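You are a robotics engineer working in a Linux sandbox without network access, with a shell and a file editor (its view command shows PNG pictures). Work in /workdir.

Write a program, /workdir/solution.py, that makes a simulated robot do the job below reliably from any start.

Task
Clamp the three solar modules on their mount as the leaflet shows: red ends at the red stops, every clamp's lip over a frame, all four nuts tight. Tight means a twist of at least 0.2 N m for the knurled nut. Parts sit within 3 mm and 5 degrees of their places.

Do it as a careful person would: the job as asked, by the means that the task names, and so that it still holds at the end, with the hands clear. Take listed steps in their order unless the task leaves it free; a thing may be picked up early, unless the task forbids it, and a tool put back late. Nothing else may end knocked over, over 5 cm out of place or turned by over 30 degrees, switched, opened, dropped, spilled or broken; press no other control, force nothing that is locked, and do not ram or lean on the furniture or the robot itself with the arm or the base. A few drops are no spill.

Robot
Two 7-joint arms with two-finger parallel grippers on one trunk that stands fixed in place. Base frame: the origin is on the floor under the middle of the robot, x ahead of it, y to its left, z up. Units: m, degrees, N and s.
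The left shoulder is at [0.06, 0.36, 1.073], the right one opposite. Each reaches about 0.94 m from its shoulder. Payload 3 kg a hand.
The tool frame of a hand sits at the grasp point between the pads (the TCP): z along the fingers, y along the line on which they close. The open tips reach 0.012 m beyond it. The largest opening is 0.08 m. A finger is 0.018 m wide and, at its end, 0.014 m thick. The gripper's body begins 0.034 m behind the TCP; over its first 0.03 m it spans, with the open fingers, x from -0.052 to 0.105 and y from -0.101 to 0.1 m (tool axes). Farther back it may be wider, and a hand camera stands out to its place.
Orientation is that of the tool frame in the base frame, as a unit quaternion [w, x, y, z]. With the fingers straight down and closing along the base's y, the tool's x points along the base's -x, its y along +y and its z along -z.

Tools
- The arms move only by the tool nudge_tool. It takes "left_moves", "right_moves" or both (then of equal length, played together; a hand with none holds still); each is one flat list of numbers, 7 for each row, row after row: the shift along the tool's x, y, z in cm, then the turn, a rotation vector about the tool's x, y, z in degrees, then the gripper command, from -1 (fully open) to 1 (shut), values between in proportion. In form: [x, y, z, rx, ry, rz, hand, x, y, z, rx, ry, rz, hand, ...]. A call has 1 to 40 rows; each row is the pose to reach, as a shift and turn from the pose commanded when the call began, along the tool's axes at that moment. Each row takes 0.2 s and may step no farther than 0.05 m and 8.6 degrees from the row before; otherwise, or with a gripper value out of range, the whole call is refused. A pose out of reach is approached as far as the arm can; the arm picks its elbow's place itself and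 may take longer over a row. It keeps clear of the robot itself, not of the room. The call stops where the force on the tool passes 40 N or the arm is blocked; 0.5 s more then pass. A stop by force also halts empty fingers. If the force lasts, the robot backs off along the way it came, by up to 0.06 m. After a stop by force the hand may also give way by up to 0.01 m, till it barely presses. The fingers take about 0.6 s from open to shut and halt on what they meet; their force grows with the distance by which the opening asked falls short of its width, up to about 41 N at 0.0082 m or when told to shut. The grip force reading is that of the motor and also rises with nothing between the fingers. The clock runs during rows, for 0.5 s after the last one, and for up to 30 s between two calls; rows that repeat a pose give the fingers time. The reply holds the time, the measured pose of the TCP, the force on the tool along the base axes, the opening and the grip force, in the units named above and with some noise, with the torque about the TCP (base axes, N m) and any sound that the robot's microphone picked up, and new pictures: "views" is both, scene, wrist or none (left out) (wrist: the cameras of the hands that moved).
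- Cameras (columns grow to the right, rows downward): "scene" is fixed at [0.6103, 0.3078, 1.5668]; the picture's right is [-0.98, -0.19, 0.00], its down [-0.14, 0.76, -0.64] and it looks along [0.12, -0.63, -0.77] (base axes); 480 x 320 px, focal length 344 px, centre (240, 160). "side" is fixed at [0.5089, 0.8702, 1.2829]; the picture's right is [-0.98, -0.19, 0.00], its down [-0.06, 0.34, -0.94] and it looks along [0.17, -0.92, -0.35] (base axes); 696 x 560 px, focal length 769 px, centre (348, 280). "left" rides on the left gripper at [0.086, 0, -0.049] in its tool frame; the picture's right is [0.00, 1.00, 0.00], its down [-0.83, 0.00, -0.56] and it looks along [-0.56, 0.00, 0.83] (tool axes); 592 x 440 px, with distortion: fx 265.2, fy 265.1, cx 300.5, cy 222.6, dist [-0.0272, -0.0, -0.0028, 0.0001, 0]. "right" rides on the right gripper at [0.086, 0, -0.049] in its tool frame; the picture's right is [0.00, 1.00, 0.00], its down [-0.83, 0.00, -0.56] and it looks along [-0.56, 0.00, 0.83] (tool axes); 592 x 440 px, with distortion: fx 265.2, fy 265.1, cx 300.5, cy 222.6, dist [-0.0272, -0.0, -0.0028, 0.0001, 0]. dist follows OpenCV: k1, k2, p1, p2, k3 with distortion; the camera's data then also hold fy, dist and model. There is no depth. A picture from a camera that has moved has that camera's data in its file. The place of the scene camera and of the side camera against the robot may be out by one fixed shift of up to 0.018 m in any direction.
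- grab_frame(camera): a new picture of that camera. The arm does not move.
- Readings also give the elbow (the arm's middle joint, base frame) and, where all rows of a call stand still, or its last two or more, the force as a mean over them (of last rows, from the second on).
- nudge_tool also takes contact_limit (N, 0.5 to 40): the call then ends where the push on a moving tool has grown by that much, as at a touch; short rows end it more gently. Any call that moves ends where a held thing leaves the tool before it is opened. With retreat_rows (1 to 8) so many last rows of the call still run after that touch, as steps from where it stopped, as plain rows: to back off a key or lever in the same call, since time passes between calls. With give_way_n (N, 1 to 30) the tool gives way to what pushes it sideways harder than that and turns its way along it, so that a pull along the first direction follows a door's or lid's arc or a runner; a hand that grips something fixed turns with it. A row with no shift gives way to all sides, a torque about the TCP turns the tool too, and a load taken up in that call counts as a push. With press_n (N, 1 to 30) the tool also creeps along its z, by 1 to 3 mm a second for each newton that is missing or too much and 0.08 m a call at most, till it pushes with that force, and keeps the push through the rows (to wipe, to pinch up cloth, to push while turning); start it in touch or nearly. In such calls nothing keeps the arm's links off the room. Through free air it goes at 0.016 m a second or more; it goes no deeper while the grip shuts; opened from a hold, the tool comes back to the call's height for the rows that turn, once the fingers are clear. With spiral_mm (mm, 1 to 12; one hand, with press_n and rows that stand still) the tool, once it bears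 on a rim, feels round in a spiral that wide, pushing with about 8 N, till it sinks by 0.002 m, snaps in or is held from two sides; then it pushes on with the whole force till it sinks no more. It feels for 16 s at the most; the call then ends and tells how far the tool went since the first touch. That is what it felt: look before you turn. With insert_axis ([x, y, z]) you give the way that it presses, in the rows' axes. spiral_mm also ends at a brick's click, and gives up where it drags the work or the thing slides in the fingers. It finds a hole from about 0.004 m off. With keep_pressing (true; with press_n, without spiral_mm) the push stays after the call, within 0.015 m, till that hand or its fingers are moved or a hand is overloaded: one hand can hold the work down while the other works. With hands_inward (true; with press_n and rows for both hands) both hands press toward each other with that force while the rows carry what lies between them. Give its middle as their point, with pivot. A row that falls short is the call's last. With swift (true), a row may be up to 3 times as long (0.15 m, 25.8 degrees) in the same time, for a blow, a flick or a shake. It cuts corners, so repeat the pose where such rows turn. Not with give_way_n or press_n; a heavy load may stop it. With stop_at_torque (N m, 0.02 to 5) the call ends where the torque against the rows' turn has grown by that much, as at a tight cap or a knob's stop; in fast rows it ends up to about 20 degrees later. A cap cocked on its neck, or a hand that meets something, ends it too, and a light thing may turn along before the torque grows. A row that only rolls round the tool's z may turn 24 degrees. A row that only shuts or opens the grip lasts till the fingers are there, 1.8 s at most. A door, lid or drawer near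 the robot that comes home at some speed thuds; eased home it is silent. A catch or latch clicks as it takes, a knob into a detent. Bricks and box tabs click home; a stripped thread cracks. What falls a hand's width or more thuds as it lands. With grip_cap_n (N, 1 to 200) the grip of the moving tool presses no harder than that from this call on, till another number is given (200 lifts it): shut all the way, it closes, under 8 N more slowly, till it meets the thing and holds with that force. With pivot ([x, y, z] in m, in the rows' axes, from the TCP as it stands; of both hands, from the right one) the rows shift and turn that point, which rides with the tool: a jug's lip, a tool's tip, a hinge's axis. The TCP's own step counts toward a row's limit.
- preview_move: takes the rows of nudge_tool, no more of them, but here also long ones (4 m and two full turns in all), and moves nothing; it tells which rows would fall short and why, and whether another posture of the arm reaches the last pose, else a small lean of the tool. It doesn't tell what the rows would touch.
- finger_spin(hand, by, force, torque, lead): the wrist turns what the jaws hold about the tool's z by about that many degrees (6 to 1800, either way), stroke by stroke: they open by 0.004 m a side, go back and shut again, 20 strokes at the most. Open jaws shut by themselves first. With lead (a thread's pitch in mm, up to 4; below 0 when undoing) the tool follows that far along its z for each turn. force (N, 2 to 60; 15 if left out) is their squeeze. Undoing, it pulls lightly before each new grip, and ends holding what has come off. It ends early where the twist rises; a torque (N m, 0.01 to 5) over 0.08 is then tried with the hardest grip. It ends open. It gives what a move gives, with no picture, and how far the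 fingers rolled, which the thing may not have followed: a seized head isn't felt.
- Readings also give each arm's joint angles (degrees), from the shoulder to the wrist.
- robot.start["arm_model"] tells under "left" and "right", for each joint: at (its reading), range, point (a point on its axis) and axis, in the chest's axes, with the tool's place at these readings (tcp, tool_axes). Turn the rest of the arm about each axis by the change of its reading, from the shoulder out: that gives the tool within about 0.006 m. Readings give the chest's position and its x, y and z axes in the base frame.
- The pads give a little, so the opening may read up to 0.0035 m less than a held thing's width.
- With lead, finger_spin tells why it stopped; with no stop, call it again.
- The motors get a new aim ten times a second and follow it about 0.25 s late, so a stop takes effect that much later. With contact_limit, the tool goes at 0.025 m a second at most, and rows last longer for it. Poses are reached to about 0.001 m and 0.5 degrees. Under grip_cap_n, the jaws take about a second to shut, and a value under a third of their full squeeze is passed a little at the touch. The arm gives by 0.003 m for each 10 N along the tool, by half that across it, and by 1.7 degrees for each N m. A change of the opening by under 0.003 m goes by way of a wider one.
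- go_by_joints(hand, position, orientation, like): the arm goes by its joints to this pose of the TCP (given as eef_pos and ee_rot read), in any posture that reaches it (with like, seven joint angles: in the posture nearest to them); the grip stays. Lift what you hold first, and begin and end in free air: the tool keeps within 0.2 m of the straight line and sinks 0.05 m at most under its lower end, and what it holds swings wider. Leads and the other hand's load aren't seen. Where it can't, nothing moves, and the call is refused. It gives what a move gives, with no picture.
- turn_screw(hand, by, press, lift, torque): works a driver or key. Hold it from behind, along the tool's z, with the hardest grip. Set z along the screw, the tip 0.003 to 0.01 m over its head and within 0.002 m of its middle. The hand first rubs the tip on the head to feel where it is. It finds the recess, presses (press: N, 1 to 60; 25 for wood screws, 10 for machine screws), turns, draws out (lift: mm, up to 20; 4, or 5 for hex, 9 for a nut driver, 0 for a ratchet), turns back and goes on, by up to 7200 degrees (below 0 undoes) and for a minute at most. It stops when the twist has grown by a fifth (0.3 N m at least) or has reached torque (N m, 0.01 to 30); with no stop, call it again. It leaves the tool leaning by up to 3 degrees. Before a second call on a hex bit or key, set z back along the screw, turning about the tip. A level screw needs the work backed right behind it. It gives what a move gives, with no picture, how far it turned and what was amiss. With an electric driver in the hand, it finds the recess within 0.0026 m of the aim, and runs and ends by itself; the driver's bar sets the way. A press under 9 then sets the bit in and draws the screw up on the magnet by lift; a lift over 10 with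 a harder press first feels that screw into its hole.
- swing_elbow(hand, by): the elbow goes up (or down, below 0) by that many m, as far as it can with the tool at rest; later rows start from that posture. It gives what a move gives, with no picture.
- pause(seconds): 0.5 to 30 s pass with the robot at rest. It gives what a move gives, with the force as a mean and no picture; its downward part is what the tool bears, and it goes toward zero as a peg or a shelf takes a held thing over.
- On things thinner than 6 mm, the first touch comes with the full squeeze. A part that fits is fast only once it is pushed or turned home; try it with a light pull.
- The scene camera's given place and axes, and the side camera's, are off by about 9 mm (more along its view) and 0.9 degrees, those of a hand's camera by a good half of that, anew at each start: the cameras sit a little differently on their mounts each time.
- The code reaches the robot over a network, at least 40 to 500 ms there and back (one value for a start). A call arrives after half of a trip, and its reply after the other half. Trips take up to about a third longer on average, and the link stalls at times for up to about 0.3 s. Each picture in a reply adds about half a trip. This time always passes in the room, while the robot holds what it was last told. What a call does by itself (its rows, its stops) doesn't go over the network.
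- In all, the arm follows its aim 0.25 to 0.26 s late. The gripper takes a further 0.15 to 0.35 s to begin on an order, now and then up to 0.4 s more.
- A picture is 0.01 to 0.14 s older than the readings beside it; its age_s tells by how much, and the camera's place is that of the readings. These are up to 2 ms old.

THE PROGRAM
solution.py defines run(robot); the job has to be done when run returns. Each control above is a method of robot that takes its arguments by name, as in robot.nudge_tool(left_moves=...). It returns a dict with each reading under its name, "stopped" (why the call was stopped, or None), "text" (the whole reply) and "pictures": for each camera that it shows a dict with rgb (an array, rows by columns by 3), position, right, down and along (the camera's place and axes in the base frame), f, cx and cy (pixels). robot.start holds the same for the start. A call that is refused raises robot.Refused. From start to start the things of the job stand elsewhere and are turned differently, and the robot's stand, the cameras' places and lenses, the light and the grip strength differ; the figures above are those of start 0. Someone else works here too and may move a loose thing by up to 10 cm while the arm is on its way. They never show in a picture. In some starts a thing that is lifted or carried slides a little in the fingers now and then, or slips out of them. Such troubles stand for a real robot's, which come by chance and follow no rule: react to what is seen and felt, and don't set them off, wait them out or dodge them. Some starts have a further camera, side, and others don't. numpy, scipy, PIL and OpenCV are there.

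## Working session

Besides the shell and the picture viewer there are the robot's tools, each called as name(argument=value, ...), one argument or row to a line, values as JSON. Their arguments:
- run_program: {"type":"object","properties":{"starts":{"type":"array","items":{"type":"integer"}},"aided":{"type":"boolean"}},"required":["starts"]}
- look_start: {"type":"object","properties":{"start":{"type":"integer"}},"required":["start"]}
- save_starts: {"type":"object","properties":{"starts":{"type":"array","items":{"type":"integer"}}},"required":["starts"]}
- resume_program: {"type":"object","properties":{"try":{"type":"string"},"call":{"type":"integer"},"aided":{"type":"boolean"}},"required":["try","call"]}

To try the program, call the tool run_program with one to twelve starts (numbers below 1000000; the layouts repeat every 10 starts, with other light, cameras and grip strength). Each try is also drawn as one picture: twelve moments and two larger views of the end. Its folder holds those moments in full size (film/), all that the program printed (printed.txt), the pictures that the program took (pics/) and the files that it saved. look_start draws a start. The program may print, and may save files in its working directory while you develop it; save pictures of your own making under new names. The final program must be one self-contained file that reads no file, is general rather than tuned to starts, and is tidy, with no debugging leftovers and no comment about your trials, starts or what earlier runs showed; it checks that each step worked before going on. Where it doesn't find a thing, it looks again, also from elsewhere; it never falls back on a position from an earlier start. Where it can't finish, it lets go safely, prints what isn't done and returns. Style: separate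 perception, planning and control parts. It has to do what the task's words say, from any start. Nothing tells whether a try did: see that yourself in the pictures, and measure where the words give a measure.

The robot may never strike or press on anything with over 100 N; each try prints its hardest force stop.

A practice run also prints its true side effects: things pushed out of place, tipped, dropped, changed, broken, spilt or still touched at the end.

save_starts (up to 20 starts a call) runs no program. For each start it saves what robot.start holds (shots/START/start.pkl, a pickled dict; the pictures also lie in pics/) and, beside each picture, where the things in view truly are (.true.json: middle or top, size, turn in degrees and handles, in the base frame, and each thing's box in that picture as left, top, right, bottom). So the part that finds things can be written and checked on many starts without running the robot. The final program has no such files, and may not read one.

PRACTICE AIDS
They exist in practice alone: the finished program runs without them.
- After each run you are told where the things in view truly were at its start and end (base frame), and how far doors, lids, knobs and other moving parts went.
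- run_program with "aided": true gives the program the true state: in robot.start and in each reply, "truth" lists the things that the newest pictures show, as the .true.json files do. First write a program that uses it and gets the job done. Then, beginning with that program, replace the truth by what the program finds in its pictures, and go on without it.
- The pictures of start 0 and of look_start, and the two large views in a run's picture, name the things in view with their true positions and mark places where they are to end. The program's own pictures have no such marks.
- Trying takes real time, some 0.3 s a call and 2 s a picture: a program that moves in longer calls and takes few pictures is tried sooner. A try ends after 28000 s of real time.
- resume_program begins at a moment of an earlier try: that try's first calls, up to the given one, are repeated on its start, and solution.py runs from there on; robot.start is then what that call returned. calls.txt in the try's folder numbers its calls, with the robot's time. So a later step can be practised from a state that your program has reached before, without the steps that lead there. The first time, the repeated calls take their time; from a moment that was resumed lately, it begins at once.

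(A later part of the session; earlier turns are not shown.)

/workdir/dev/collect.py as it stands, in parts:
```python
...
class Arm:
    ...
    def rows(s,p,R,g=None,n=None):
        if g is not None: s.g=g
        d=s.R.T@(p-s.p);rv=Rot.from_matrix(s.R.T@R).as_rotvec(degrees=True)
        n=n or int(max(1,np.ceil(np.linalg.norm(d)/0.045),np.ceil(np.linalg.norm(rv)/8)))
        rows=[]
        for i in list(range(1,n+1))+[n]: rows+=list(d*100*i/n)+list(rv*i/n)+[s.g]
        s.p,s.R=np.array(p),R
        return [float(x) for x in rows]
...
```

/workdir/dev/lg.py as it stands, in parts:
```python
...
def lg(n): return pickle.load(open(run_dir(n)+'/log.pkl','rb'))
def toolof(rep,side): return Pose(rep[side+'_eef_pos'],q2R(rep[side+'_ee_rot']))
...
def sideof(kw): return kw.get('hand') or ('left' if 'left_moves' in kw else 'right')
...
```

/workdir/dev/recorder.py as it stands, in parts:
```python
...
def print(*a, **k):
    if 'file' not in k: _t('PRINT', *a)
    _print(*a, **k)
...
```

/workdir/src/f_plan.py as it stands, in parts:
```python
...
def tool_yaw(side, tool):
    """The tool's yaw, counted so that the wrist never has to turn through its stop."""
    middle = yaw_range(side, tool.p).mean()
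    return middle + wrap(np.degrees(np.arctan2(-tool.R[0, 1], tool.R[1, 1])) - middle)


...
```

```bash
cd /workdir; cat dev/recorder.py dev/build.sh dev/mock.py dev/lg.py dev/t_slip.py dev/t_ev.py; ls dev runs
```

```text
# ---------------- development only ----------------
import pickle as _pk, time as _tm, traceback as _tb
_LOG, _TR = [], open('trace.txt', 'w')
_STATE = dict(link=None, truth={}, notes=[])
def _t(*a):
    print('%4d %6.1f' % (len(_LOG), _STATE['link'].reading['clock'] if _STATE['link'] else 0), *a, file=_TR, flush=True)
def _r(v, n=1): return np.round(np.asarray(v, float), n).tolist()
def _pose(P): return '%s yaw %.1f tilt %.1f' % (_r(P.p, 4), P.yaw, P.tilt)
class _Rec:
    def __init__(s, robot): s.r = robot; s.start = robot.start; s.Refused = robot.Refused; _LOG.append(({}, s.pack(robot.start)))
    def pack(s, rep):
        rep = dict(rep); rep.pop('text', None)
        rep['pictures'] = {k: dict(v, rgb=cv2.imencode('.png', np.asarray(v['rgb'], np.uint8))[1]) for k, v in (rep.get('pictures') or {}).items()}
        return rep
    def __getattr__(s, name):
        def call(**kw):
            rep = getattr(s.r, name)(**kw); _LOG.append((kw, s.pack(rep)))
            side = kw.get('hand') or ('left' if 'left_moves' in kw else 'right')
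            odd = [k for k in rep if 'reach' in k or 'sound' in k or 'heard' in k]
            if (rep['stopped'] and 'torque' not in rep['stopped']) or odd or 'press_n' in kw or name != 'nudge_tool':
                _t('   ' + name, {k: _r(v, 0) if k == 'like' else v for k, v in kw.items() if 'moves' not in k and k not in ('position', 'orientation', 'insert_axis')}, rep[side + '_eef_pos'], 'F', rep[side + '_ft_force'], 'o', rep[side + '_opening'], (rep['stopped'] or '')[:90], [(k, rep[k]) for k in odd])
            return rep
        return call
def _wrap(owner, name, show):
    f = owner[name] if isinstance(owner, dict) else getattr(owner, name)
    def g(*a, **k):
        t0 = _tm.process_time(); out = f(*a, **k)
        try:
            s = show(out, *a, **k)
            if s: _t(name, s, '(%.1fs)' % (_tm.process_time() - t0) if _tm.process_time() - t0 > 2 else '')
        except Exception as e: _t(name, 'trace error', repr(e))
        return out
    owner.__setitem__(name, g) if isinstance(owner, dict) else setattr(owner, name, g)
def _move(m): return m and '%s %s %s -> tool yaw %.0f lean %.0f skew %d off %.0f open %.0f cost %.0f %s' % (m.side, m.part.kind.name, _pose(m.part.pose), tool_yaw(m.side, m.tool), 180 - m.tool.tilt, m.grasp.skew, m.grasp.tool.p[0] * 1000, m.opening * 1000, m.cost, 'RELAY ' + _pose(m.spot) if m.spot else '')
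def _err(a, b): s = a.step_to(b); return '%s mm %s deg' % (_r(s[:3] * 1000), _r(s[3:]))
_G = globals(); _EV = []
_wrap(_G, 'calibrate', lambda o, views, *a, **k: '%s share %.2f error %s' % (_pose(o[0]), o[1], _r(views[0].camera.error * ([1000] * 3 + [1] * 3), 2)))
_wrap(_G, 'rough_mount', lambda o, *a: '%s %.2f' % (_pose(o[0]), o[1]))
_wrap(_G, 'find_table', lambda o, *a: '%s leaflet %s' % (_r([o.near, o.right, o.left], 3), _pose(o.leaflet)))
_wrap(_G, 'find_parts', lambda o, *a, **k: o and '; '.join('%s %s %.0f/%.0f %.2f' % (p.kind.name[:3], _r(p.pose.p, 3), p.pose.yaw, p.pose.tilt, p.score) for p in o))
_wrap(_G, 'found_again', lambda o, v, part, *a: None if o and o.pose.near(part.pose, 0.002, 360) else '%s %s -> %s' % (part.kind.name, _pose(part.pose), o and _pose(o.pose)))
def _held(o, view, load):
    _EV.append(('held', len(_LOG) - 1, load.kind.name, load.pose.p, load.pose.R, view.camera.error))
    return None if o is load else 'SLID %s %.2f %s' % (load.kind.name, o.score, _err(load.pose, o.pose))
_wrap(_G, 'held_part', _held)
def _placed(o, views, kind, goal, *a):
    _EV.append(('placed', len(_LOG) - 1, kind.name, goal.p, goal.R, views[0].camera.error))
    return '%s %s' % (kind.name, o and '%.2f %s' % (o.score, _err(goal, o.pose)))
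_wrap(_G, 'placed_part', _placed)
_wrap(Planner, 'next_move', lambda o, s, place, only=None: '%s%s: %s' % (place.name, ' (again)' if only else '', _move(o)))
_wrap(_G, 'lower_into_seat', lambda o, arm, seat, *a, **k: '%s off %s' % (o, _r((arm.pose.p - seat.p) * 1000)))
def _stroke(o, arm, place, grip, turn, step, twist):
    _STATE['notes'].append('%s%s' % ({0.1: 'r', SAFE_TWIST: 's'}.get(twist, 't'), '!' if o else ''))
    if twist > 0.1 or o: return '%.2f %s yaw %.0f Mz %s grip %s' % (twist, o, arm.yaw, arm.read('moment')[2], arm.read('finger_force'))
_wrap(_G, 'stroke', _stroke)
def _tight(o, arm, place):
    n = ''.join(_STATE['notes']); _STATE['notes'] = []
    _STATE.setdefault('tw', []).append('%d%s' % (n.count('r'), n.lstrip('r')))
    return '%s %s' % (o, n)
_wrap(_G, 'tighten_nut', _tight)
_wrap(Job, 'pick', lambda o, job, move: 'width %.4f force %s held %s' % (job.arm.load_width, job.arm.read('finger_force'), _r((job.arm.load.pose.p - move.grasp.held.p) * 1000)))
_init = Link.__init__
def _linit(s, robot): _init(s, robot); _STATE['link'] = s
Link.__init__ = _linit
_print = print
def print(*a, **k):
    if 'file' not in k: _t('PRINT', *a)
    _print(*a, **k)
_jinit = Job.__init__
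def _ji(s, robot): _jinit(s, robot); _STATE['job'] = s
Job.__init__ = _ji
_run = run
def run(robot):
    try: _run(_Rec(robot))
    except Exception: print(_tb.format_exc()[-900:])
    finally:
        sc = _STATE['job'].scene
        _pk.dump(dict(log=_LOG, events=_EV, errors={s: a.camera.error for s, a in _STATE['job'].arms.items()},
                      world=sc and (sc.mount.p, sc.mount.R, sc.table.near, sc.table.right, sc.table.left, sc.table.leaflet.p, sc.table.leaflet.R)), open('log.pkl', 'wb'))
        print('strokes', *_STATE.get('tw', []))
#!/bin/bash
cd /workdir; cat src/[a-z]_*.py > solution.py
if [ "$1" != final ]; then cat dev/recorder.py >> solution.py; fi
python -m py_compile solution.py && rm -rf __pycache__ && wc -l solution.py
"""kinematic stand-in for the robot with true perception: tests planning and job logic"""
from common import *
S=load(); globals().update({k:v for k,v in vars(S).items() if not k.startswith('__')})
W=pickle.load(open('/workdir/dev/worlds.pkl','rb'));KN={k.name:k for k in (MODULE,MID_CLAMP,END_CLAMP,NUT)}
if not os.path.exists('/workdir/dev/start.pkl'):
    st=pickle.load(open('/workdir/runs/015_start100/log.pkl','rb'))['log'][0][1];st.pop('truth',0)
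    for p in st['pictures'].values(): p['rgb']=np.zeros((440,592,3),np.uint8)
    pickle.dump(st,open('/workdir/dev/start.pkl','wb'))
START=pickle.load(open('/workdir/dev/start.pkl','rb'))
class Fake:
    class Refused(Exception): pass
    def __init__(s,mount,table,parts,rng,trouble):
        s.start=START;s.mount,s.table,s.parts,s.rng,s.trouble=mount,table,parts,rng,trouble
        s.M={k:ArmModel(START['arm_model'][k],Pose(START['chest position'])) for k in SIDES}
        s.q={k:np.array(START[k+'_joint angles']) for k in SIDES}
        s.P={k:Pose(START[k+'_eef_pos'],Rotation.from_quat(np.roll(START[k+'_ee_rot'],-1)).as_matrix()) for k in SIDES}
        s.o={k:0.08 for k in SIDES};s.held={k:None for k in SIDES};s.room=9;s.lim=99;s.miss=0;s.posts=0;s.clock=0;s.n=0;s.strokes=0;s.picks=0;s.lefts=0
    def reply(s,stopped=None):
        r=dict(stopped=stopped,pictures=START['pictures'],clock=s.clock);s.n+=1
        for k in SIDES:
            r.update({k+'_eef_pos':s.P[k].p,k+'_ee_rot':np.roll(Rotation.from_matrix(s.P[k].R).as_quat(),1),k+'_opening':s.o[k],k+'_joint angles':s.q[k]})
        return r
    def go_by_joints(s,hand,position,orientation,like):
        s.q[hand]=np.array(like);s.posts+=1;s.clock+=1.4;return s.reply()
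    def nudge_tool(s,views=None,contact_limit=None,stop_at_torque=None,press_n=None,spiral_mm=None,insert_axis=None,**kw):
        (k,rows),=kw.items();k=k[:-6];rows=np.array(rows).reshape(-1,7);assert len(rows)<=40,len(rows)
        P0=s.P[k];prev=np.zeros(7);s.clock+=0.7+0.2*len(rows)
        for r in rows:
            d=r-prev;prev=r;roll=np.abs(d[:5]).max()<1e-9
            turn=np.linalg.norm(rotation_vector(rotation(r[3:6])@rotation(r[3:6]-d[3:6]).T))
            assert np.linalg.norm(d[:3])<=5 and turn<=(24.001 if roll else 8.6),d
            P=P0@Pose(r[:3]/100,rotation(r[3:6]));h=s.held[k];want=(1-r[6])*0.04
            if h and contact_limit and (P@h[1]).p[2]-h[0].kind.height<s.table.frame.p[2]-0.001: return s.reply('force changed')
            if np.abs(d[:6]).max()>0:
                s.q[k]=s.M[k].reach(s.q[k],P);T,e,_=s.M[k].posed(s.q[k]);s.room=min(s.room,elbow_room(s.table,e));s.miss=max(s.miss,np.linalg.norm(T.p-P.p))
                R=np.array(START['arm_model'][k]['range']);s.lim=min(s.lim,(s.q[k]-R[:,0]).min(),(R[:,1]-s.q[k]).min())
            s.P[k]=P
            if h:
                h[0].pose=P@h[1]
                if want>h[2]:
                    s.held[k]=None;s.o[k]=want;p=h[0].pose.p
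                    if abs(p[2]-h[0].kind.height-s.table.frame.p[2])<0.009: h[0].pose=Pose([*p[:2],s.table.frame.p[2]+h[0].kind.height],about_z(h[0].pose.yaw))
            elif r[6]==1 and not stop_at_torque and s.o[k]>0:
                mv=s.move;s.picks+=1;s.lefts+=k=='left'
                c=[p for p in s.parts if p.pose.near(mv.part.pose,0.002,360)]
                if c and s.rng.random()<s.trouble: s.shift(c[0]);c=[]
                s.o[k]=mv.grasp.width if c else 0
                if c: s.held[k]=(c[0],mv.grasp.held,s.o[k])
            else: s.o[k]=want
        if stop_at_torque and len(rows)>20:
            s.strokes+=1
            if stop_at_torque>0.1 or s.strokes%3==0: return s.reply('the torque grew')
        return s.reply()
    def free(s,part,pose,gap=0.004):
        sc=Scene(s.mount,s.table);sp=sc.space_with([p for p in s.parts if p is not part])
        return s.table.bare(pose.place(part.kind.shape.solids.corners),0.012).all() and sp.solids.gap(part.kind.shape.solids,pose)>gap
    def shift(s,part):
        for _ in range(100):
            a=s.rng.uniform(0,7);P=Pose(part.pose.p+s.rng.uniform(0.05,0.1)*np.array([np.cos(a),np.sin(a),0]),part.pose.R@about_z(s.rng.uniform(-40,40)))
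            if s.free(part,P,0.008): part.pose=P;return
def stub(F):
    cp=lambda p:Part(p.kind,p.pose)
    S.rough_mount=lambda v:(F.mount,1);S.calibrate=lambda v,m,*a:(F.mount,1);S.find_table=lambda v,m:F.table
    S.learn_wood=lambda v,m:setattr(v[0].camera,'wood',1);red=list(F.rng.choice([-1,1],3));S.red_sides=lambda v,m:red
    S.find_parts=lambda v,t,m,others=(),*a:[cp(p) for p in F.parts if p.pose.p[2]<0.765 and not any(p.pose.near(o.pose,0.012,360) for o in others)]
    S.in_plain_sight=lambda *a:False
    S.found_again=lambda v,part,sc:next((cp(p) for p in F.parts if p.pose.near(part.pose,0.012,360)),None)
    S.held_part=lambda v,l:l
    S.placed_part=lambda v,k,g,sc:Part(k,g)
    if not hasattr(S,'_pick'): S._pick=S.Job.pick
    def pick(job,move): F.move=move;F.costs.append(round(move.cost)*(-1 if move.spot else 1));return S._pick(job,move)
    S.Job.pick=pick;F.costs=[];F.said=[];S.print=lambda *a:F.said.append(a[0])
def world(seed,shuffle,trouble):
    ws=[w for f,w in W.items() if f[-10:-8].startswith('t')];w=ws[seed%len(ws)];rng=np.random.default_rng(seed)
    M=Pose(w[0],w[1]);F=Fake(M,Table(M.raised(-0.03),w[2],w[3],w[4],Pose(w[5],w[6])),[Part(KN[n],Pose(p,R)) for n,p,R in w[7]],rng,trouble)
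    for p in F.parts:
        if rng.random()<shuffle: F.shift(p)
    return F
if __name__=='__main__':
    for seed in range(int(sys.argv[1]),int(sys.argv[2])):
        F=world(seed,float(sys.argv[3]),float(sys.argv[4]));stub(F);t0=time.time();S.run(F)
        print(seed,'t%.0f cpu%.0f calls %d room %.3f lim %.0f miss %.1f posts %d left %d'%(F.clock,time.time()-t0,F.n,F.room,F.lim,F.miss*1000,F.posts,F.lefts),[c for c in F.costs if abs(c)>9 or c<0],*[x[:60] for x in dict.fromkeys(F.said) if 'did not close' not in x and 'Done' not in x],flush=True)
from common import *
S=load(); globals().update({k:v for k,v in vars(S).items() if not k.startswith('__')})
def q2R(q): return Rotation.from_quat([q[1],q[2],q[3],q[0]]).as_matrix()
def run_dir(n): return n if '/' in str(n) else os.path.dirname(sorted(glob.glob('/workdir/runs/*_start%s/log.pkl'%n))[-1])
def lg(n): return pickle.load(open(run_dir(n)+'/log.pkl','rb'))
def toolof(rep,side): return Pose(rep[side+'_eef_pos'],q2R(rep[side+'_ee_rot']))
def picof(rep,side):
    p=dict(rep['pictures'][side]);p['rgb']=cv2.imdecode(p['rgb'],1);return p
def sideof(kw): return kw.get('hand') or ('left' if 'left_moves' in kw else 'right')
def camof(X,side):
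    r0=X['log'][0][1];c=Camera(picof(r0,side),toolof(r0,side));c.correct(X['errors'][side]);return c
def viewof(X,i,cam=None):
    kw,rep=X['log'][i];side=sideof(kw)
    return View(picof(rep,side),cam or camof(X,side),toolof(rep,side),rep[side+'_opening'])
def draw(v,outs,sc=2):
    im=cv2.resize(v.rgb.astype(np.uint8),None,fx=sc,fy=sc,interpolation=cv2.INTER_CUBIC)
    for o in outs:
        for p,s in zip(o.pixels,o.shades):
            x,y=np.round((p+0.5)*sc-0.5).astype(int); cv2.circle(im,(x,y),1 if sc>2 else 0,{-1:(0,255,0),0:(255,255,0),1:(0,255,255)}[int(s)],-1)
    return np.ascontiguousarray(im[::-1,::-1])
def crop(v,outs,p,r=40,sc=4):
    im=draw(v,outs,sc);c=v.project(p);h,w=im.shape[:2];x,y=w-int(c[0]*sc),h-int(c[1]*sc)
    im=cv2.copyMakeBorder(im,r*sc,r*sc,r*sc,r*sc,0);return np.ascontiguousarray(im[y:y+2*r*sc,x:x+2*r*sc])
def arms(n,a,b):
    for i,(kw,rep) in list(enumerate(lg(n)['log']))[a:b]:
        s=sideof(kw);t=toolof(rep,s)
        print(i,rep['clock'],s[0],t.p.round(3),'yaw %.0f lean %.0f'%(tool_yaw(s,t),180-t.tilt),'elbow',np.round(rep[s+'_elbow'],2),np.round(rep[s+'_joint angles']).astype(int),'o %.3f'%rep[s+'_opening'],(rep.get('stopped') or '')[:60])
if __name__=='__main__': arms(*map(int,sys.argv[1:]))
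from lg import *
np.set_printoptions(linewidth=220,suppress=True,precision=3)
for d in sorted(sum([glob.glob('../runs/%s*'%a) for a in sys.argv[1:]],[])):
    if not os.path.exists(d+'/log.pkl'): continue
    L=lg(d)['log']
    for i,(kw,rep) in enumerate(L):
        s=sideof(kw)
        if i and 'left the tool' in (rep['stopped'] or '') or i and rep[s+'_opening']<0.008 and L[i-1][1][s+'_opening']>0.02 and np.abs(np.array(kw.get(s+'_moves',[0]*7)).reshape(-1,7)[:,:6]).max()>0:
            t=toolof(rep,s);t0=toolof(L[i-1][1],s)
            before=next(L[j][1]['truth'] for j in range(i-1,0,-1) if L[j][1]['pictures']) if 'truth' in L[0][1] else []
            b=min(before,key=lambda x:np.linalg.norm(x['centre']-t0.p)) if before else None
            aft=[x for j in range(i+1,min(i+25,len(L))) if L[j][1]['pictures'] for x in L[j][1].get('truth',[]) if b and x['name']==b['name'] and np.linalg.norm(np.array(x['centre'][:2])-t.p[:2])<0.06]
            print(d[-3:],i,b and b['name'],'from z %.3f at'%t0.p[2],t.p,(rep['stopped'] or '')[:18],'grip',L[i-1][1][s+'_finger_force'],'->',aft and (((np.array(aft[0]['centre'])-b['centre'])*1000).round(),aft[0]['tilt'],aft[0]['size']))
from lg import *
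np.set_printoptions(linewidth=220,suppress=True,precision=4)
def show(n,a,b,kind,r=0.16):
    L=lg(n)['log'];last=None
    for i in range(a,b+1):
        kw,rep=L[i];s=sideof(kw);t=toolof(rep,s)
        tr=[(x['name'][:3],x['centre'],x['yaw'],x.get('tilt')) for x in rep.get('truth',[]) if kind in x['name'] and np.linalg.norm(np.array(x['centre'][:2])-t.p[:2])<r]
        print(i,rep['clock'],t.p,'%.0f'%tool_yaw(s,t),'o',rep[s+'_opening'],'F',rep[s+'_ft_force'],'P' if rep['pictures'] else '','STOP' if rep['stopped'] else '',tr if tr!=last and tr else '');last=tr or last
if __name__=='__main__':
  for a in sys.argv[1:]:
    n,x,y,k=a.split(',');print('==',a);show(int(n),int(x),int(y),k)
dev:
ba.py
base.py
build.sh
cal.pkl
collect.py
common.py
dim.pkl
geo.py
he0.npy
lg.py
m1.py
m2.py
m_a.txt
m_b.txt
mock.py
recorder.py
show.py
showlog.py
start.pkl
t_aim.py
t_aim2.py
t_block.py
t_block2.py
t_ch.py
t_elb.py
t_end.py
t_ev.py
t_far.py
t_find.py
t_held.py
t_held2.py
t_held3.py
t_ik.py
t_left.py
t_map.py
t_mid.py
t_mod0.py
t_mount0.py
t_mount1.py
t_mount2.py
t_noise.py
t_noise2.py
t_nut.py
t_parts.py
t_placed.py
t_plan.py
t_prof.py
t_slide.py
t_slip.py
worlds.pkl
x1.py
x_joint.py
x_noise.py
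x_room.py
xh.py

runs:
002_start1
003_start0
004_start0
005_start0
006_start0
007_start0
008_start0
009_start0
010_start0
011_start0
012_start0
013_start0
013_start1
013_start8
014_start2
014_start21
014_start3
014_start30
014_start4
014_start46
014_start5
014_start58
014_start6
014_start69
014_start7
014_start9
015_start100
015_start101
015_start102
015_start103
015_start104
015_start105
015_start106
015_start107
015_start108
015_start109
015_start110
015_start111
016_start103
016_start107
016_start108
016_start109
017_start107
018_start110
019_start100
019_start110
020_start103
021_start103
022_start112
022_start113
022_start114
022_start115
022_start116
022_start117
022_start118
022_start119
022_start120
022_start121
022_start122
022_start123
023_start114
```

```bash
cd /workdir; grep -n "def stroke" -A28 src_v1/g_arm.py; grep -n "def run_nut_down" -A30 src_v1/g_arm.py; cat dev/common.py dev/t_find.py dev/t_aim2.py | head -90
```

```text
155:def run_nut_down(arm, stud):
156-    """Spins the nut, stroke by stroke, until it meets the clamp or has had more turns than that takes."""
157-    end, start = stroke_range(arm.side, stud)
158-    arm.load = None
159-    arm.play(arm.roll_rows(0, arm.yaw - end), stop_at_torque=SEATED_TWIST)
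160-    arm.set_grip(AROUND_NUT)
161-    arm.settle(Pose(np.r_[stud[:2], arm.pose.p[2]], tool_axes(arm.yaw)))
162-    advance = THREAD_LEAD * STROKE / 360
163-    for _ in range(int(THREAD_LENGTH / advance) + 3):
164-        back = start - arm.yaw
165-        rows = new_grip_rows(arm, back, ON_NUT, advance)
166-        if arm.play(rows + arm.roll_rows(-back, STROKE - back, advance), stop_at_torque=SEATED_TWIST):
167-            return
168-
169-
170-def tighten_nut(arm, stud):
171-    """Twists the nut with the full grip; tells whether the wrist felt it tight."""
172-    end, start = stroke_range(arm.side, stud)
173-    for _ in range(3):
174-        back = max(end + 200 - arm.yaw, 0)
175-        rows = new_grip_rows(arm, back, SHUT)
176-        arm.play(rows + 3 * rows[-1:])
177-        arm.play(arm.roll_rows(0, 48, step=12))
178-        twists = []
179-        for _ in range(22):
180-            arm.play(arm.roll_rows(0, 6, step=3))
181-            twists.append(arm.read("moment")[2])
182-            if np.sum(np.array(twists[-7:]) > TIGHT_TWIST) >= 3:
183-                return True
184-    return False
import sys,glob,pickle,time,os
sys.path.insert(0,'/workdir/dev')
from showlog import montage,label
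def load(parts=None):
    ns={'__name__':'sol'}
    import types
    m=types.ModuleType('sol');sys.modules['sol']=m
    for f in sorted(glob.glob('/workdir/src/[a-z]_*.py')):
        if parts and os.path.basename(f)[0] not in parts: continue
        exec(compile(open(f).read(),f,'exec'),m.__dict__)
    return m
LOGS=sorted(glob.glob('/workdir/runs/01[34]*/log.pkl'))
from t_mount0 import *
cal=pickle.load(open('dev/cal.pkl','rb'))
NAMES={'solar module':0.754,'mid clamp':0.755,'end clamp':0.758,'knurled nut':0.757}
def truepose(t):
    R=about_z(t['yaw']+(90 if t['name']=='solar module' else 0));p=np.array([*t['centre'][:2],NAMES[t['name']]])
    if t['name']=='end clamp': p=p-R[:,0]*0.0035
    return Pose(p,R)
def setup(f):
    X=pickle.load(open(f,'rb'));L=X['log'];cam=mkcam(L[0]);cam.correct(cal[f][2]);M=Pose(*cal[f][:2])
    vs=[mkview(l,cam) for l in L[:10]];learn_wood(vs,M)
    return X,L,cam,M,vs
if __name__=='__main__':
  W={}
  for f in LOGS:
    X,L,cam,M,vs=setup(f)
    t0=time.time();tb=find_table(vs,M);t1=time.time();parts=find_parts(vs,tb,M);dt=time.time()-t1
    T=[(t['name'],truepose(t)) for t in X['truth'] if t['name'] in NAMES];out=[]
    for n,P in T:
        m=min(parts,key=lambda m:np.linalg.norm(P.p-m.pose.p));d=np.linalg.norm((P.p-m.pose.p)[:2])*1000
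        if d>1.5 or m.kind.name!=n or m.score<0.65 or (m.kind.period and abs(wrap(P.yaw-m.pose.yaw,m.kind.period))>2.5): out.append('%s@%s:%s %.2f/%.1f/%.0f'%(n,P.p[:2].round(2),m.kind.name,m.score,d,wrap(P.yaw-m.pose.yaw)))
    out+=['FALSE %s %s %.2f'%(m.kind.name,m.pose.p.round(3),m.score) for m in parts if min(np.linalg.norm(P.p-m.pose.p) for n,P in T)>0.01]
    print(f[-15:-8],'%.1f %.1fs'%(t1-t0,dt),np.round([tb.near,tb.right,tb.left],3),tb.leaflet.p[:2].round(3),round(tb.leaflet.yaw),red_sides(vs,M),len(parts),len(T),out)
    W[f]=(M.p,M.R,tb.near,tb.right,tb.left,tb.leaflet.p,tb.leaflet.R,[(p.kind.name,p.pose.p,p.pose.R) for p in parts])
  pickle.dump(W,open('dev/worlds.pkl','wb'))
from lg import *
np.set_printoptions(precision=2,suppress=True,linewidth=200)
S={};C={}
for d in sorted(glob.glob('../runs/022_start1*')):
    L=lg(d)['log'];chains=[];cur=None
    for i,(kw,rep) in enumerate(L[:330]):
        if i and sideof(kw)!='right': continue
        P=toolof(rep,'right')
        if i==0 or 'hand' in kw or rep['stopped'] or 'press_n' in kw:
            alt=None
            kind='start' if i==0 else 'joints' if 'hand' in kw else 'press' if 'press_n' in kw else 'contact' if "row's line" in rep['stopped'] else 'other'
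            if kind=='joints': alt=np.array(kw['position'])-P.p
            if kind=='contact' and cur is not None:
                r=np.array(kw['right_moves']).reshape(-1,7);way=unit(pure.R@r[-1,:3]);c=np.median([x[1] for x in cur[2]],0)/1000 if cur[2] else 0;alt=pure.p+c+way*((P.p-pure.p-c)@way)-P.p
            cur=(kind,alt,[]);chains.append(cur);pure=P;continue
        r=np.array(kw['right_moves']).reshape(-1,7);D=Pose(r[-1,:3]/100,rotation(r[-1,3:6]));pure=pure@D;n=np.linalg.norm(D.p);a=np.abs(r[:,3:6]).max()
        if n<1e-6 and a<1e-6 or 'stop_at_torque' in kw or abs(rep['right_ft_force'][2])>2.5: continue
        k=('slow' if 'contact_limit' in kw else 'fast','%3d'%next(x for x in (3,8,15,30,50,100,200,999) if n*1000<x),'turn' if a>20 else '')
        st=pure.step_to(P);cur[2].append((k,st[:3]*1000,st[3:]))
    for kind,alt,c in chains:
        if len(c)<7: continue
        m=np.median([x[1] for x in c],0);mr=np.median([x[2] for x in c],0)
        C.setdefault(kind,[]).append([*m,*(m-alt*1000 if alt is not None else m),*mr])
        for k,e,t in c: S.setdefault(k,[]).append([*(e-m),*(t-mr)])
for k,a in sorted(S.items()):
    if len(a)>7: a=np.array(a);print(k,len(a),'rms',np.sqrt((a**2).mean(0)),'max',abs(a[:,:3]).max().round(1))
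for k,a in C.items(): a=np.array(a);print(k,len(a),'rms offset',np.sqrt((a**2).mean(0)))
```

```bash
cd /workdir/dev; grep -h "stroke \|tighten_nut" ../runs/022_start113/trace.txt | head -30; python - <<'E'
from lg import *
for n in (100,101,104):
    L=lg('../runs/015_start%d'%n)['log']
    k=0
    for i,(kw,rep) in enumerate(L):
        if 'stop_at_torque' in kw:
            s=sideof(kw);rows=np.array(kw[s+'_moves']).reshape(-1,7)
            k+=1
            if 4<k<17: print(n,i,kw['stop_at_torque'],len(rows),rows[:4,5].round(),rows[-1,5].round(),rows[-1,6].round(2),'yaw %.0f'%tool_yaw(s,toolof(rep,s)),rep[s+'_moment'],rep[s+'_finger_force'],bool(rep['stopped']))
E
```

```text
 225  624.7 stroke 0.22 False yaw -94 Mz 0.39 grip 42.9 
 227  635.2 stroke 0.22 False yaw -94 Mz 0.46 grip 42.4 
 229  645.7 stroke 0.22 False yaw -94 Mz 0.39 grip 43.1 
 231  656.6 stroke 0.22 False yaw -94 Mz 0.23 grip 43.2 
 233  667.5 stroke 0.22 False yaw -94 Mz 0.21 grip 42.8 
 235  678.4 stroke 0.22 False yaw -94 Mz 0.0 grip 42.8 
 237  689.4 stroke 0.22 False yaw -94 Mz 0.09 grip 42.7 
 239  700.1 stroke 0.22 False yaw -94 Mz 0.03 grip 43.6 
 239  700.1 tighten_nut False rrrrrrrrrtttttttt 
 288  862.4 stroke 0.22 False yaw -94 Mz 0.19 grip 42.9 
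 290  872.9 stroke 0.22 False yaw -94 Mz 0.17 grip 43.1 
 292  883.5 stroke 0.22 False yaw -94 Mz 0.11 grip 42.6 
 294  894.0 stroke 0.22 False yaw -94 Mz 0.1 grip 43.2 
 296  904.5 stroke 0.22 False yaw -94 Mz 0.2 grip 43.1 
 298  915.0 stroke 0.22 False yaw -94 Mz 0.24 grip 43.5 
 300  926.0 stroke 0.22 False yaw -94 Mz 0.23 grip 43.0 
 302  936.4 stroke 0.22 False yaw -94 Mz 0.33 grip 43.1 
 302  936.4 tighten_nut False rrrrrrrrrtttttttt 
 350 1089.5 stroke 0.22 False yaw -94 Mz 0.28 grip 43.0 
 352 1100.2 stroke 0.22 False yaw -94 Mz 0.35 grip 42.7 
 354 1110.5 stroke 0.22 False yaw -94 Mz 0.4 grip 42.8 
 356 1121.0 stroke 0.22 False yaw -94 Mz 0.22 grip 42.8 
 358 1131.3 stroke 0.22 False yaw -94 Mz 0.32 grip 43.2 
 360 1142.1 stroke 0.22 False yaw -94 Mz 0.42 grip 43.1 
 362 1152.4 stroke 0.22 False yaw -94 Mz 0.28 grip 43.2 
 364 1162.9 stroke 0.22 False yaw -94 Mz 0.44 grip 43.0 
 364 1162.9 tighten_nut False rrrrrrrrrtttttttt 
 412 1323.3 stroke 0.22 False yaw -94 Mz 0.44 grip 42.7 
 414 1334.2 stroke 0.22 False yaw -94 Mz 0.46 grip 43.3 
 416 1344.7 stroke 0.22 False yaw -94 Mz 0.48 grip 42.9 
100 237 0.1 27 [  0. -24. -48. -72.] 0.0 0.45 yaw -99 [0.04, 0.02, 0.02] 11.7 False
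100 238 0.1 28 [  0. -22. -44. -67.] -0.0 0.45 yaw -98 [0.05, 0.0, 0.0] 14.8 False
100 239 0.1 27 [  0. -24. -48. -72.] 0.0 0.45 yaw -98 [0.07, -0.1, 0.04] 13.0 False
100 240 0.1 27 [  0. -24. -48. -72.] 0.0 0.45 yaw -98 [0.0, -0.06, -0.01] 15.0 False
100 241 0.1 28 [  0. -22. -44. -66.] -0.0 0.45 yaw 120 [-0.02, -0.03, 0.07] 13.2 True
100 270 0.1 5 [19. 38. 58. 77.] 96.0 1.0 yaw -92 [-0.05, 0.0, 0.03] 38.9 False
100 272 0.1 27 [  0. -24. -48. -72.] 0.0 0.45 yaw -93 [0.02, -0.01, 0.0] 15.3 False
100 273 0.1 28 [  0. -22. -44. -67.] -0.0 0.45 yaw -93 [0.08, -0.02, 0.02] 13.5 False
100 274 0.1 28 [  0. -22. -44. -67.] -0.0 0.45 yaw -92 [0.02, -0.02, -0.02] 15.0 False
100 275 0.1 27 [  0. -24. -48. -72.] 0.0 0.45 yaw -93 [-0.05, 0.01, 0.0] 13.6 False
100 276 0.1 28 [  0. -22. -44. -67.] -0.0 0.45 yaw -92 [0.03, 0.03, 0.0] 14.7 False
100 277 0.1 27 [  0. -24. -48. -72.] 0.0 0.45 yaw -93 [-0.05, -0.03, -0.01] 12.8 False
101 283 0.1 27 [  0. -24. -48. -72.] 0.0 0.45 yaw -99 [0.01, 0.05, -0.04] 7.3 False
101 284 0.1 28 [  0. -22. -44. -67.] -1.0 0.45 yaw -98 [0.02, 0.0, -0.02] 11.0 False
101 285 0.1 27 [  0. -24. -48. -72.] 1.0 0.45 yaw -99 [0.01, -0.02, -0.02] 6.9 False
101 286 0.1 28 [  0. -22. -44. -67.] -0.0 0.45 yaw -98 [-0.02, -0.01, 0.03] 11.0 False
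101 287 0.1 27 [  0. -24. -48. -72.] 0.0 0.45 yaw 103 [-0.03, 0.04, 0.08] 10.0 True
101 380 0.1 5 [19. 38. 58. 77.] 96.0 1.0 yaw -92 [0.04, -0.01, 0.01] 27.9 False
101 382 0.1 27 [  0. -24. -48. -72.] 1.0 0.45 yaw -93 [0.03, 0.04, -0.01] 9.1 False
101 383 0.1 28 [  0. -22. -44. -67.] -1.0 0.45 yaw -93 [0.0, -0.01, -0.04] 10.7 False
101 384 0.1 28 [  0. -22. -44. -67.] -0.0 0.45 yaw -92 [0.02, -0.03, -0.05] 9.7 False
101 385 0.1 27 [  0. -24. -48. -72.] 0.0 0.45 yaw -92 [0.02, -0.06, -0.01] 11.0 False
101 386 0.1 27 [  0. -24. -48. -72.] 0.0 0.45 yaw -93 [0.02, -0.01, 0.0] 8.1 False
101 387 0.1 28 [  0. -22. -44. -67.] -1.0 0.45 yaw -92 [0.04, 0.05, 0.0] 10.7 False
104 314 0.1 27 [  0. -24. -48. -72.] 1.0 0.45 yaw -98 [-0.01, -0.02, -0.01] 5.3 False
104 315 0.1 28 [  0. -22. -44. -66.] -0.0 0.45 yaw -98 [0.0, 0.04, -0.03] 9.1 False
104 316 0.1 27 [  0. -24. -48. -72.] 0.0 0.45 yaw -98 [-0.04, 0.0, 0.01] 5.7 False
104 317 0.1 27 [  0. -24. -48. -72.] 0.0 0.45 yaw -99 [0.02, 0.04, 0.0] 8.2 False
104 318 0.1 28 [  0. -22. -44. -67.] -0.0 0.45 yaw 46 [-0.04, -0.02, 0.04] 7.7 True
104 414 0.1 5 [19. 38. 58. 77.] 96.0 1.0 yaw -92 [-0.03, 0.0, -0.03] 23.2 False
104 420 0.1 27 [  0. -24. -48. -72.] 0.0 0.45 yaw -93 [-0.02, 0.01, -0.01] 5.9 False
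104 421 0.1 28 [  0. -22. -44. -67.] -0.0 0.45 yaw -92 [0.02, -0.03, -0.02] 9.4 False
104 422 0.1 27 [  0. -24. -48. -72.] 1.0 0.45 yaw -93 [0.03, 0.02, 0.01] 5.2 False
104 423 0.1 28 [  0. -22. -44. -67.] -1.0 0.45 yaw -92 [-0.02, -0.01, 0.02] 6.9 False
104 424 0.1 27 [  0. -24. -48. -72.] 0.0 0.45 yaw -93 [0.02, 0.0, -0.04] 5.2 False
104 425 0.1 28 [  0. -22. -44. -66.] -0.0 0.45 yaw -93 [0.04, 0.01, -0.01] 8.8 False
```

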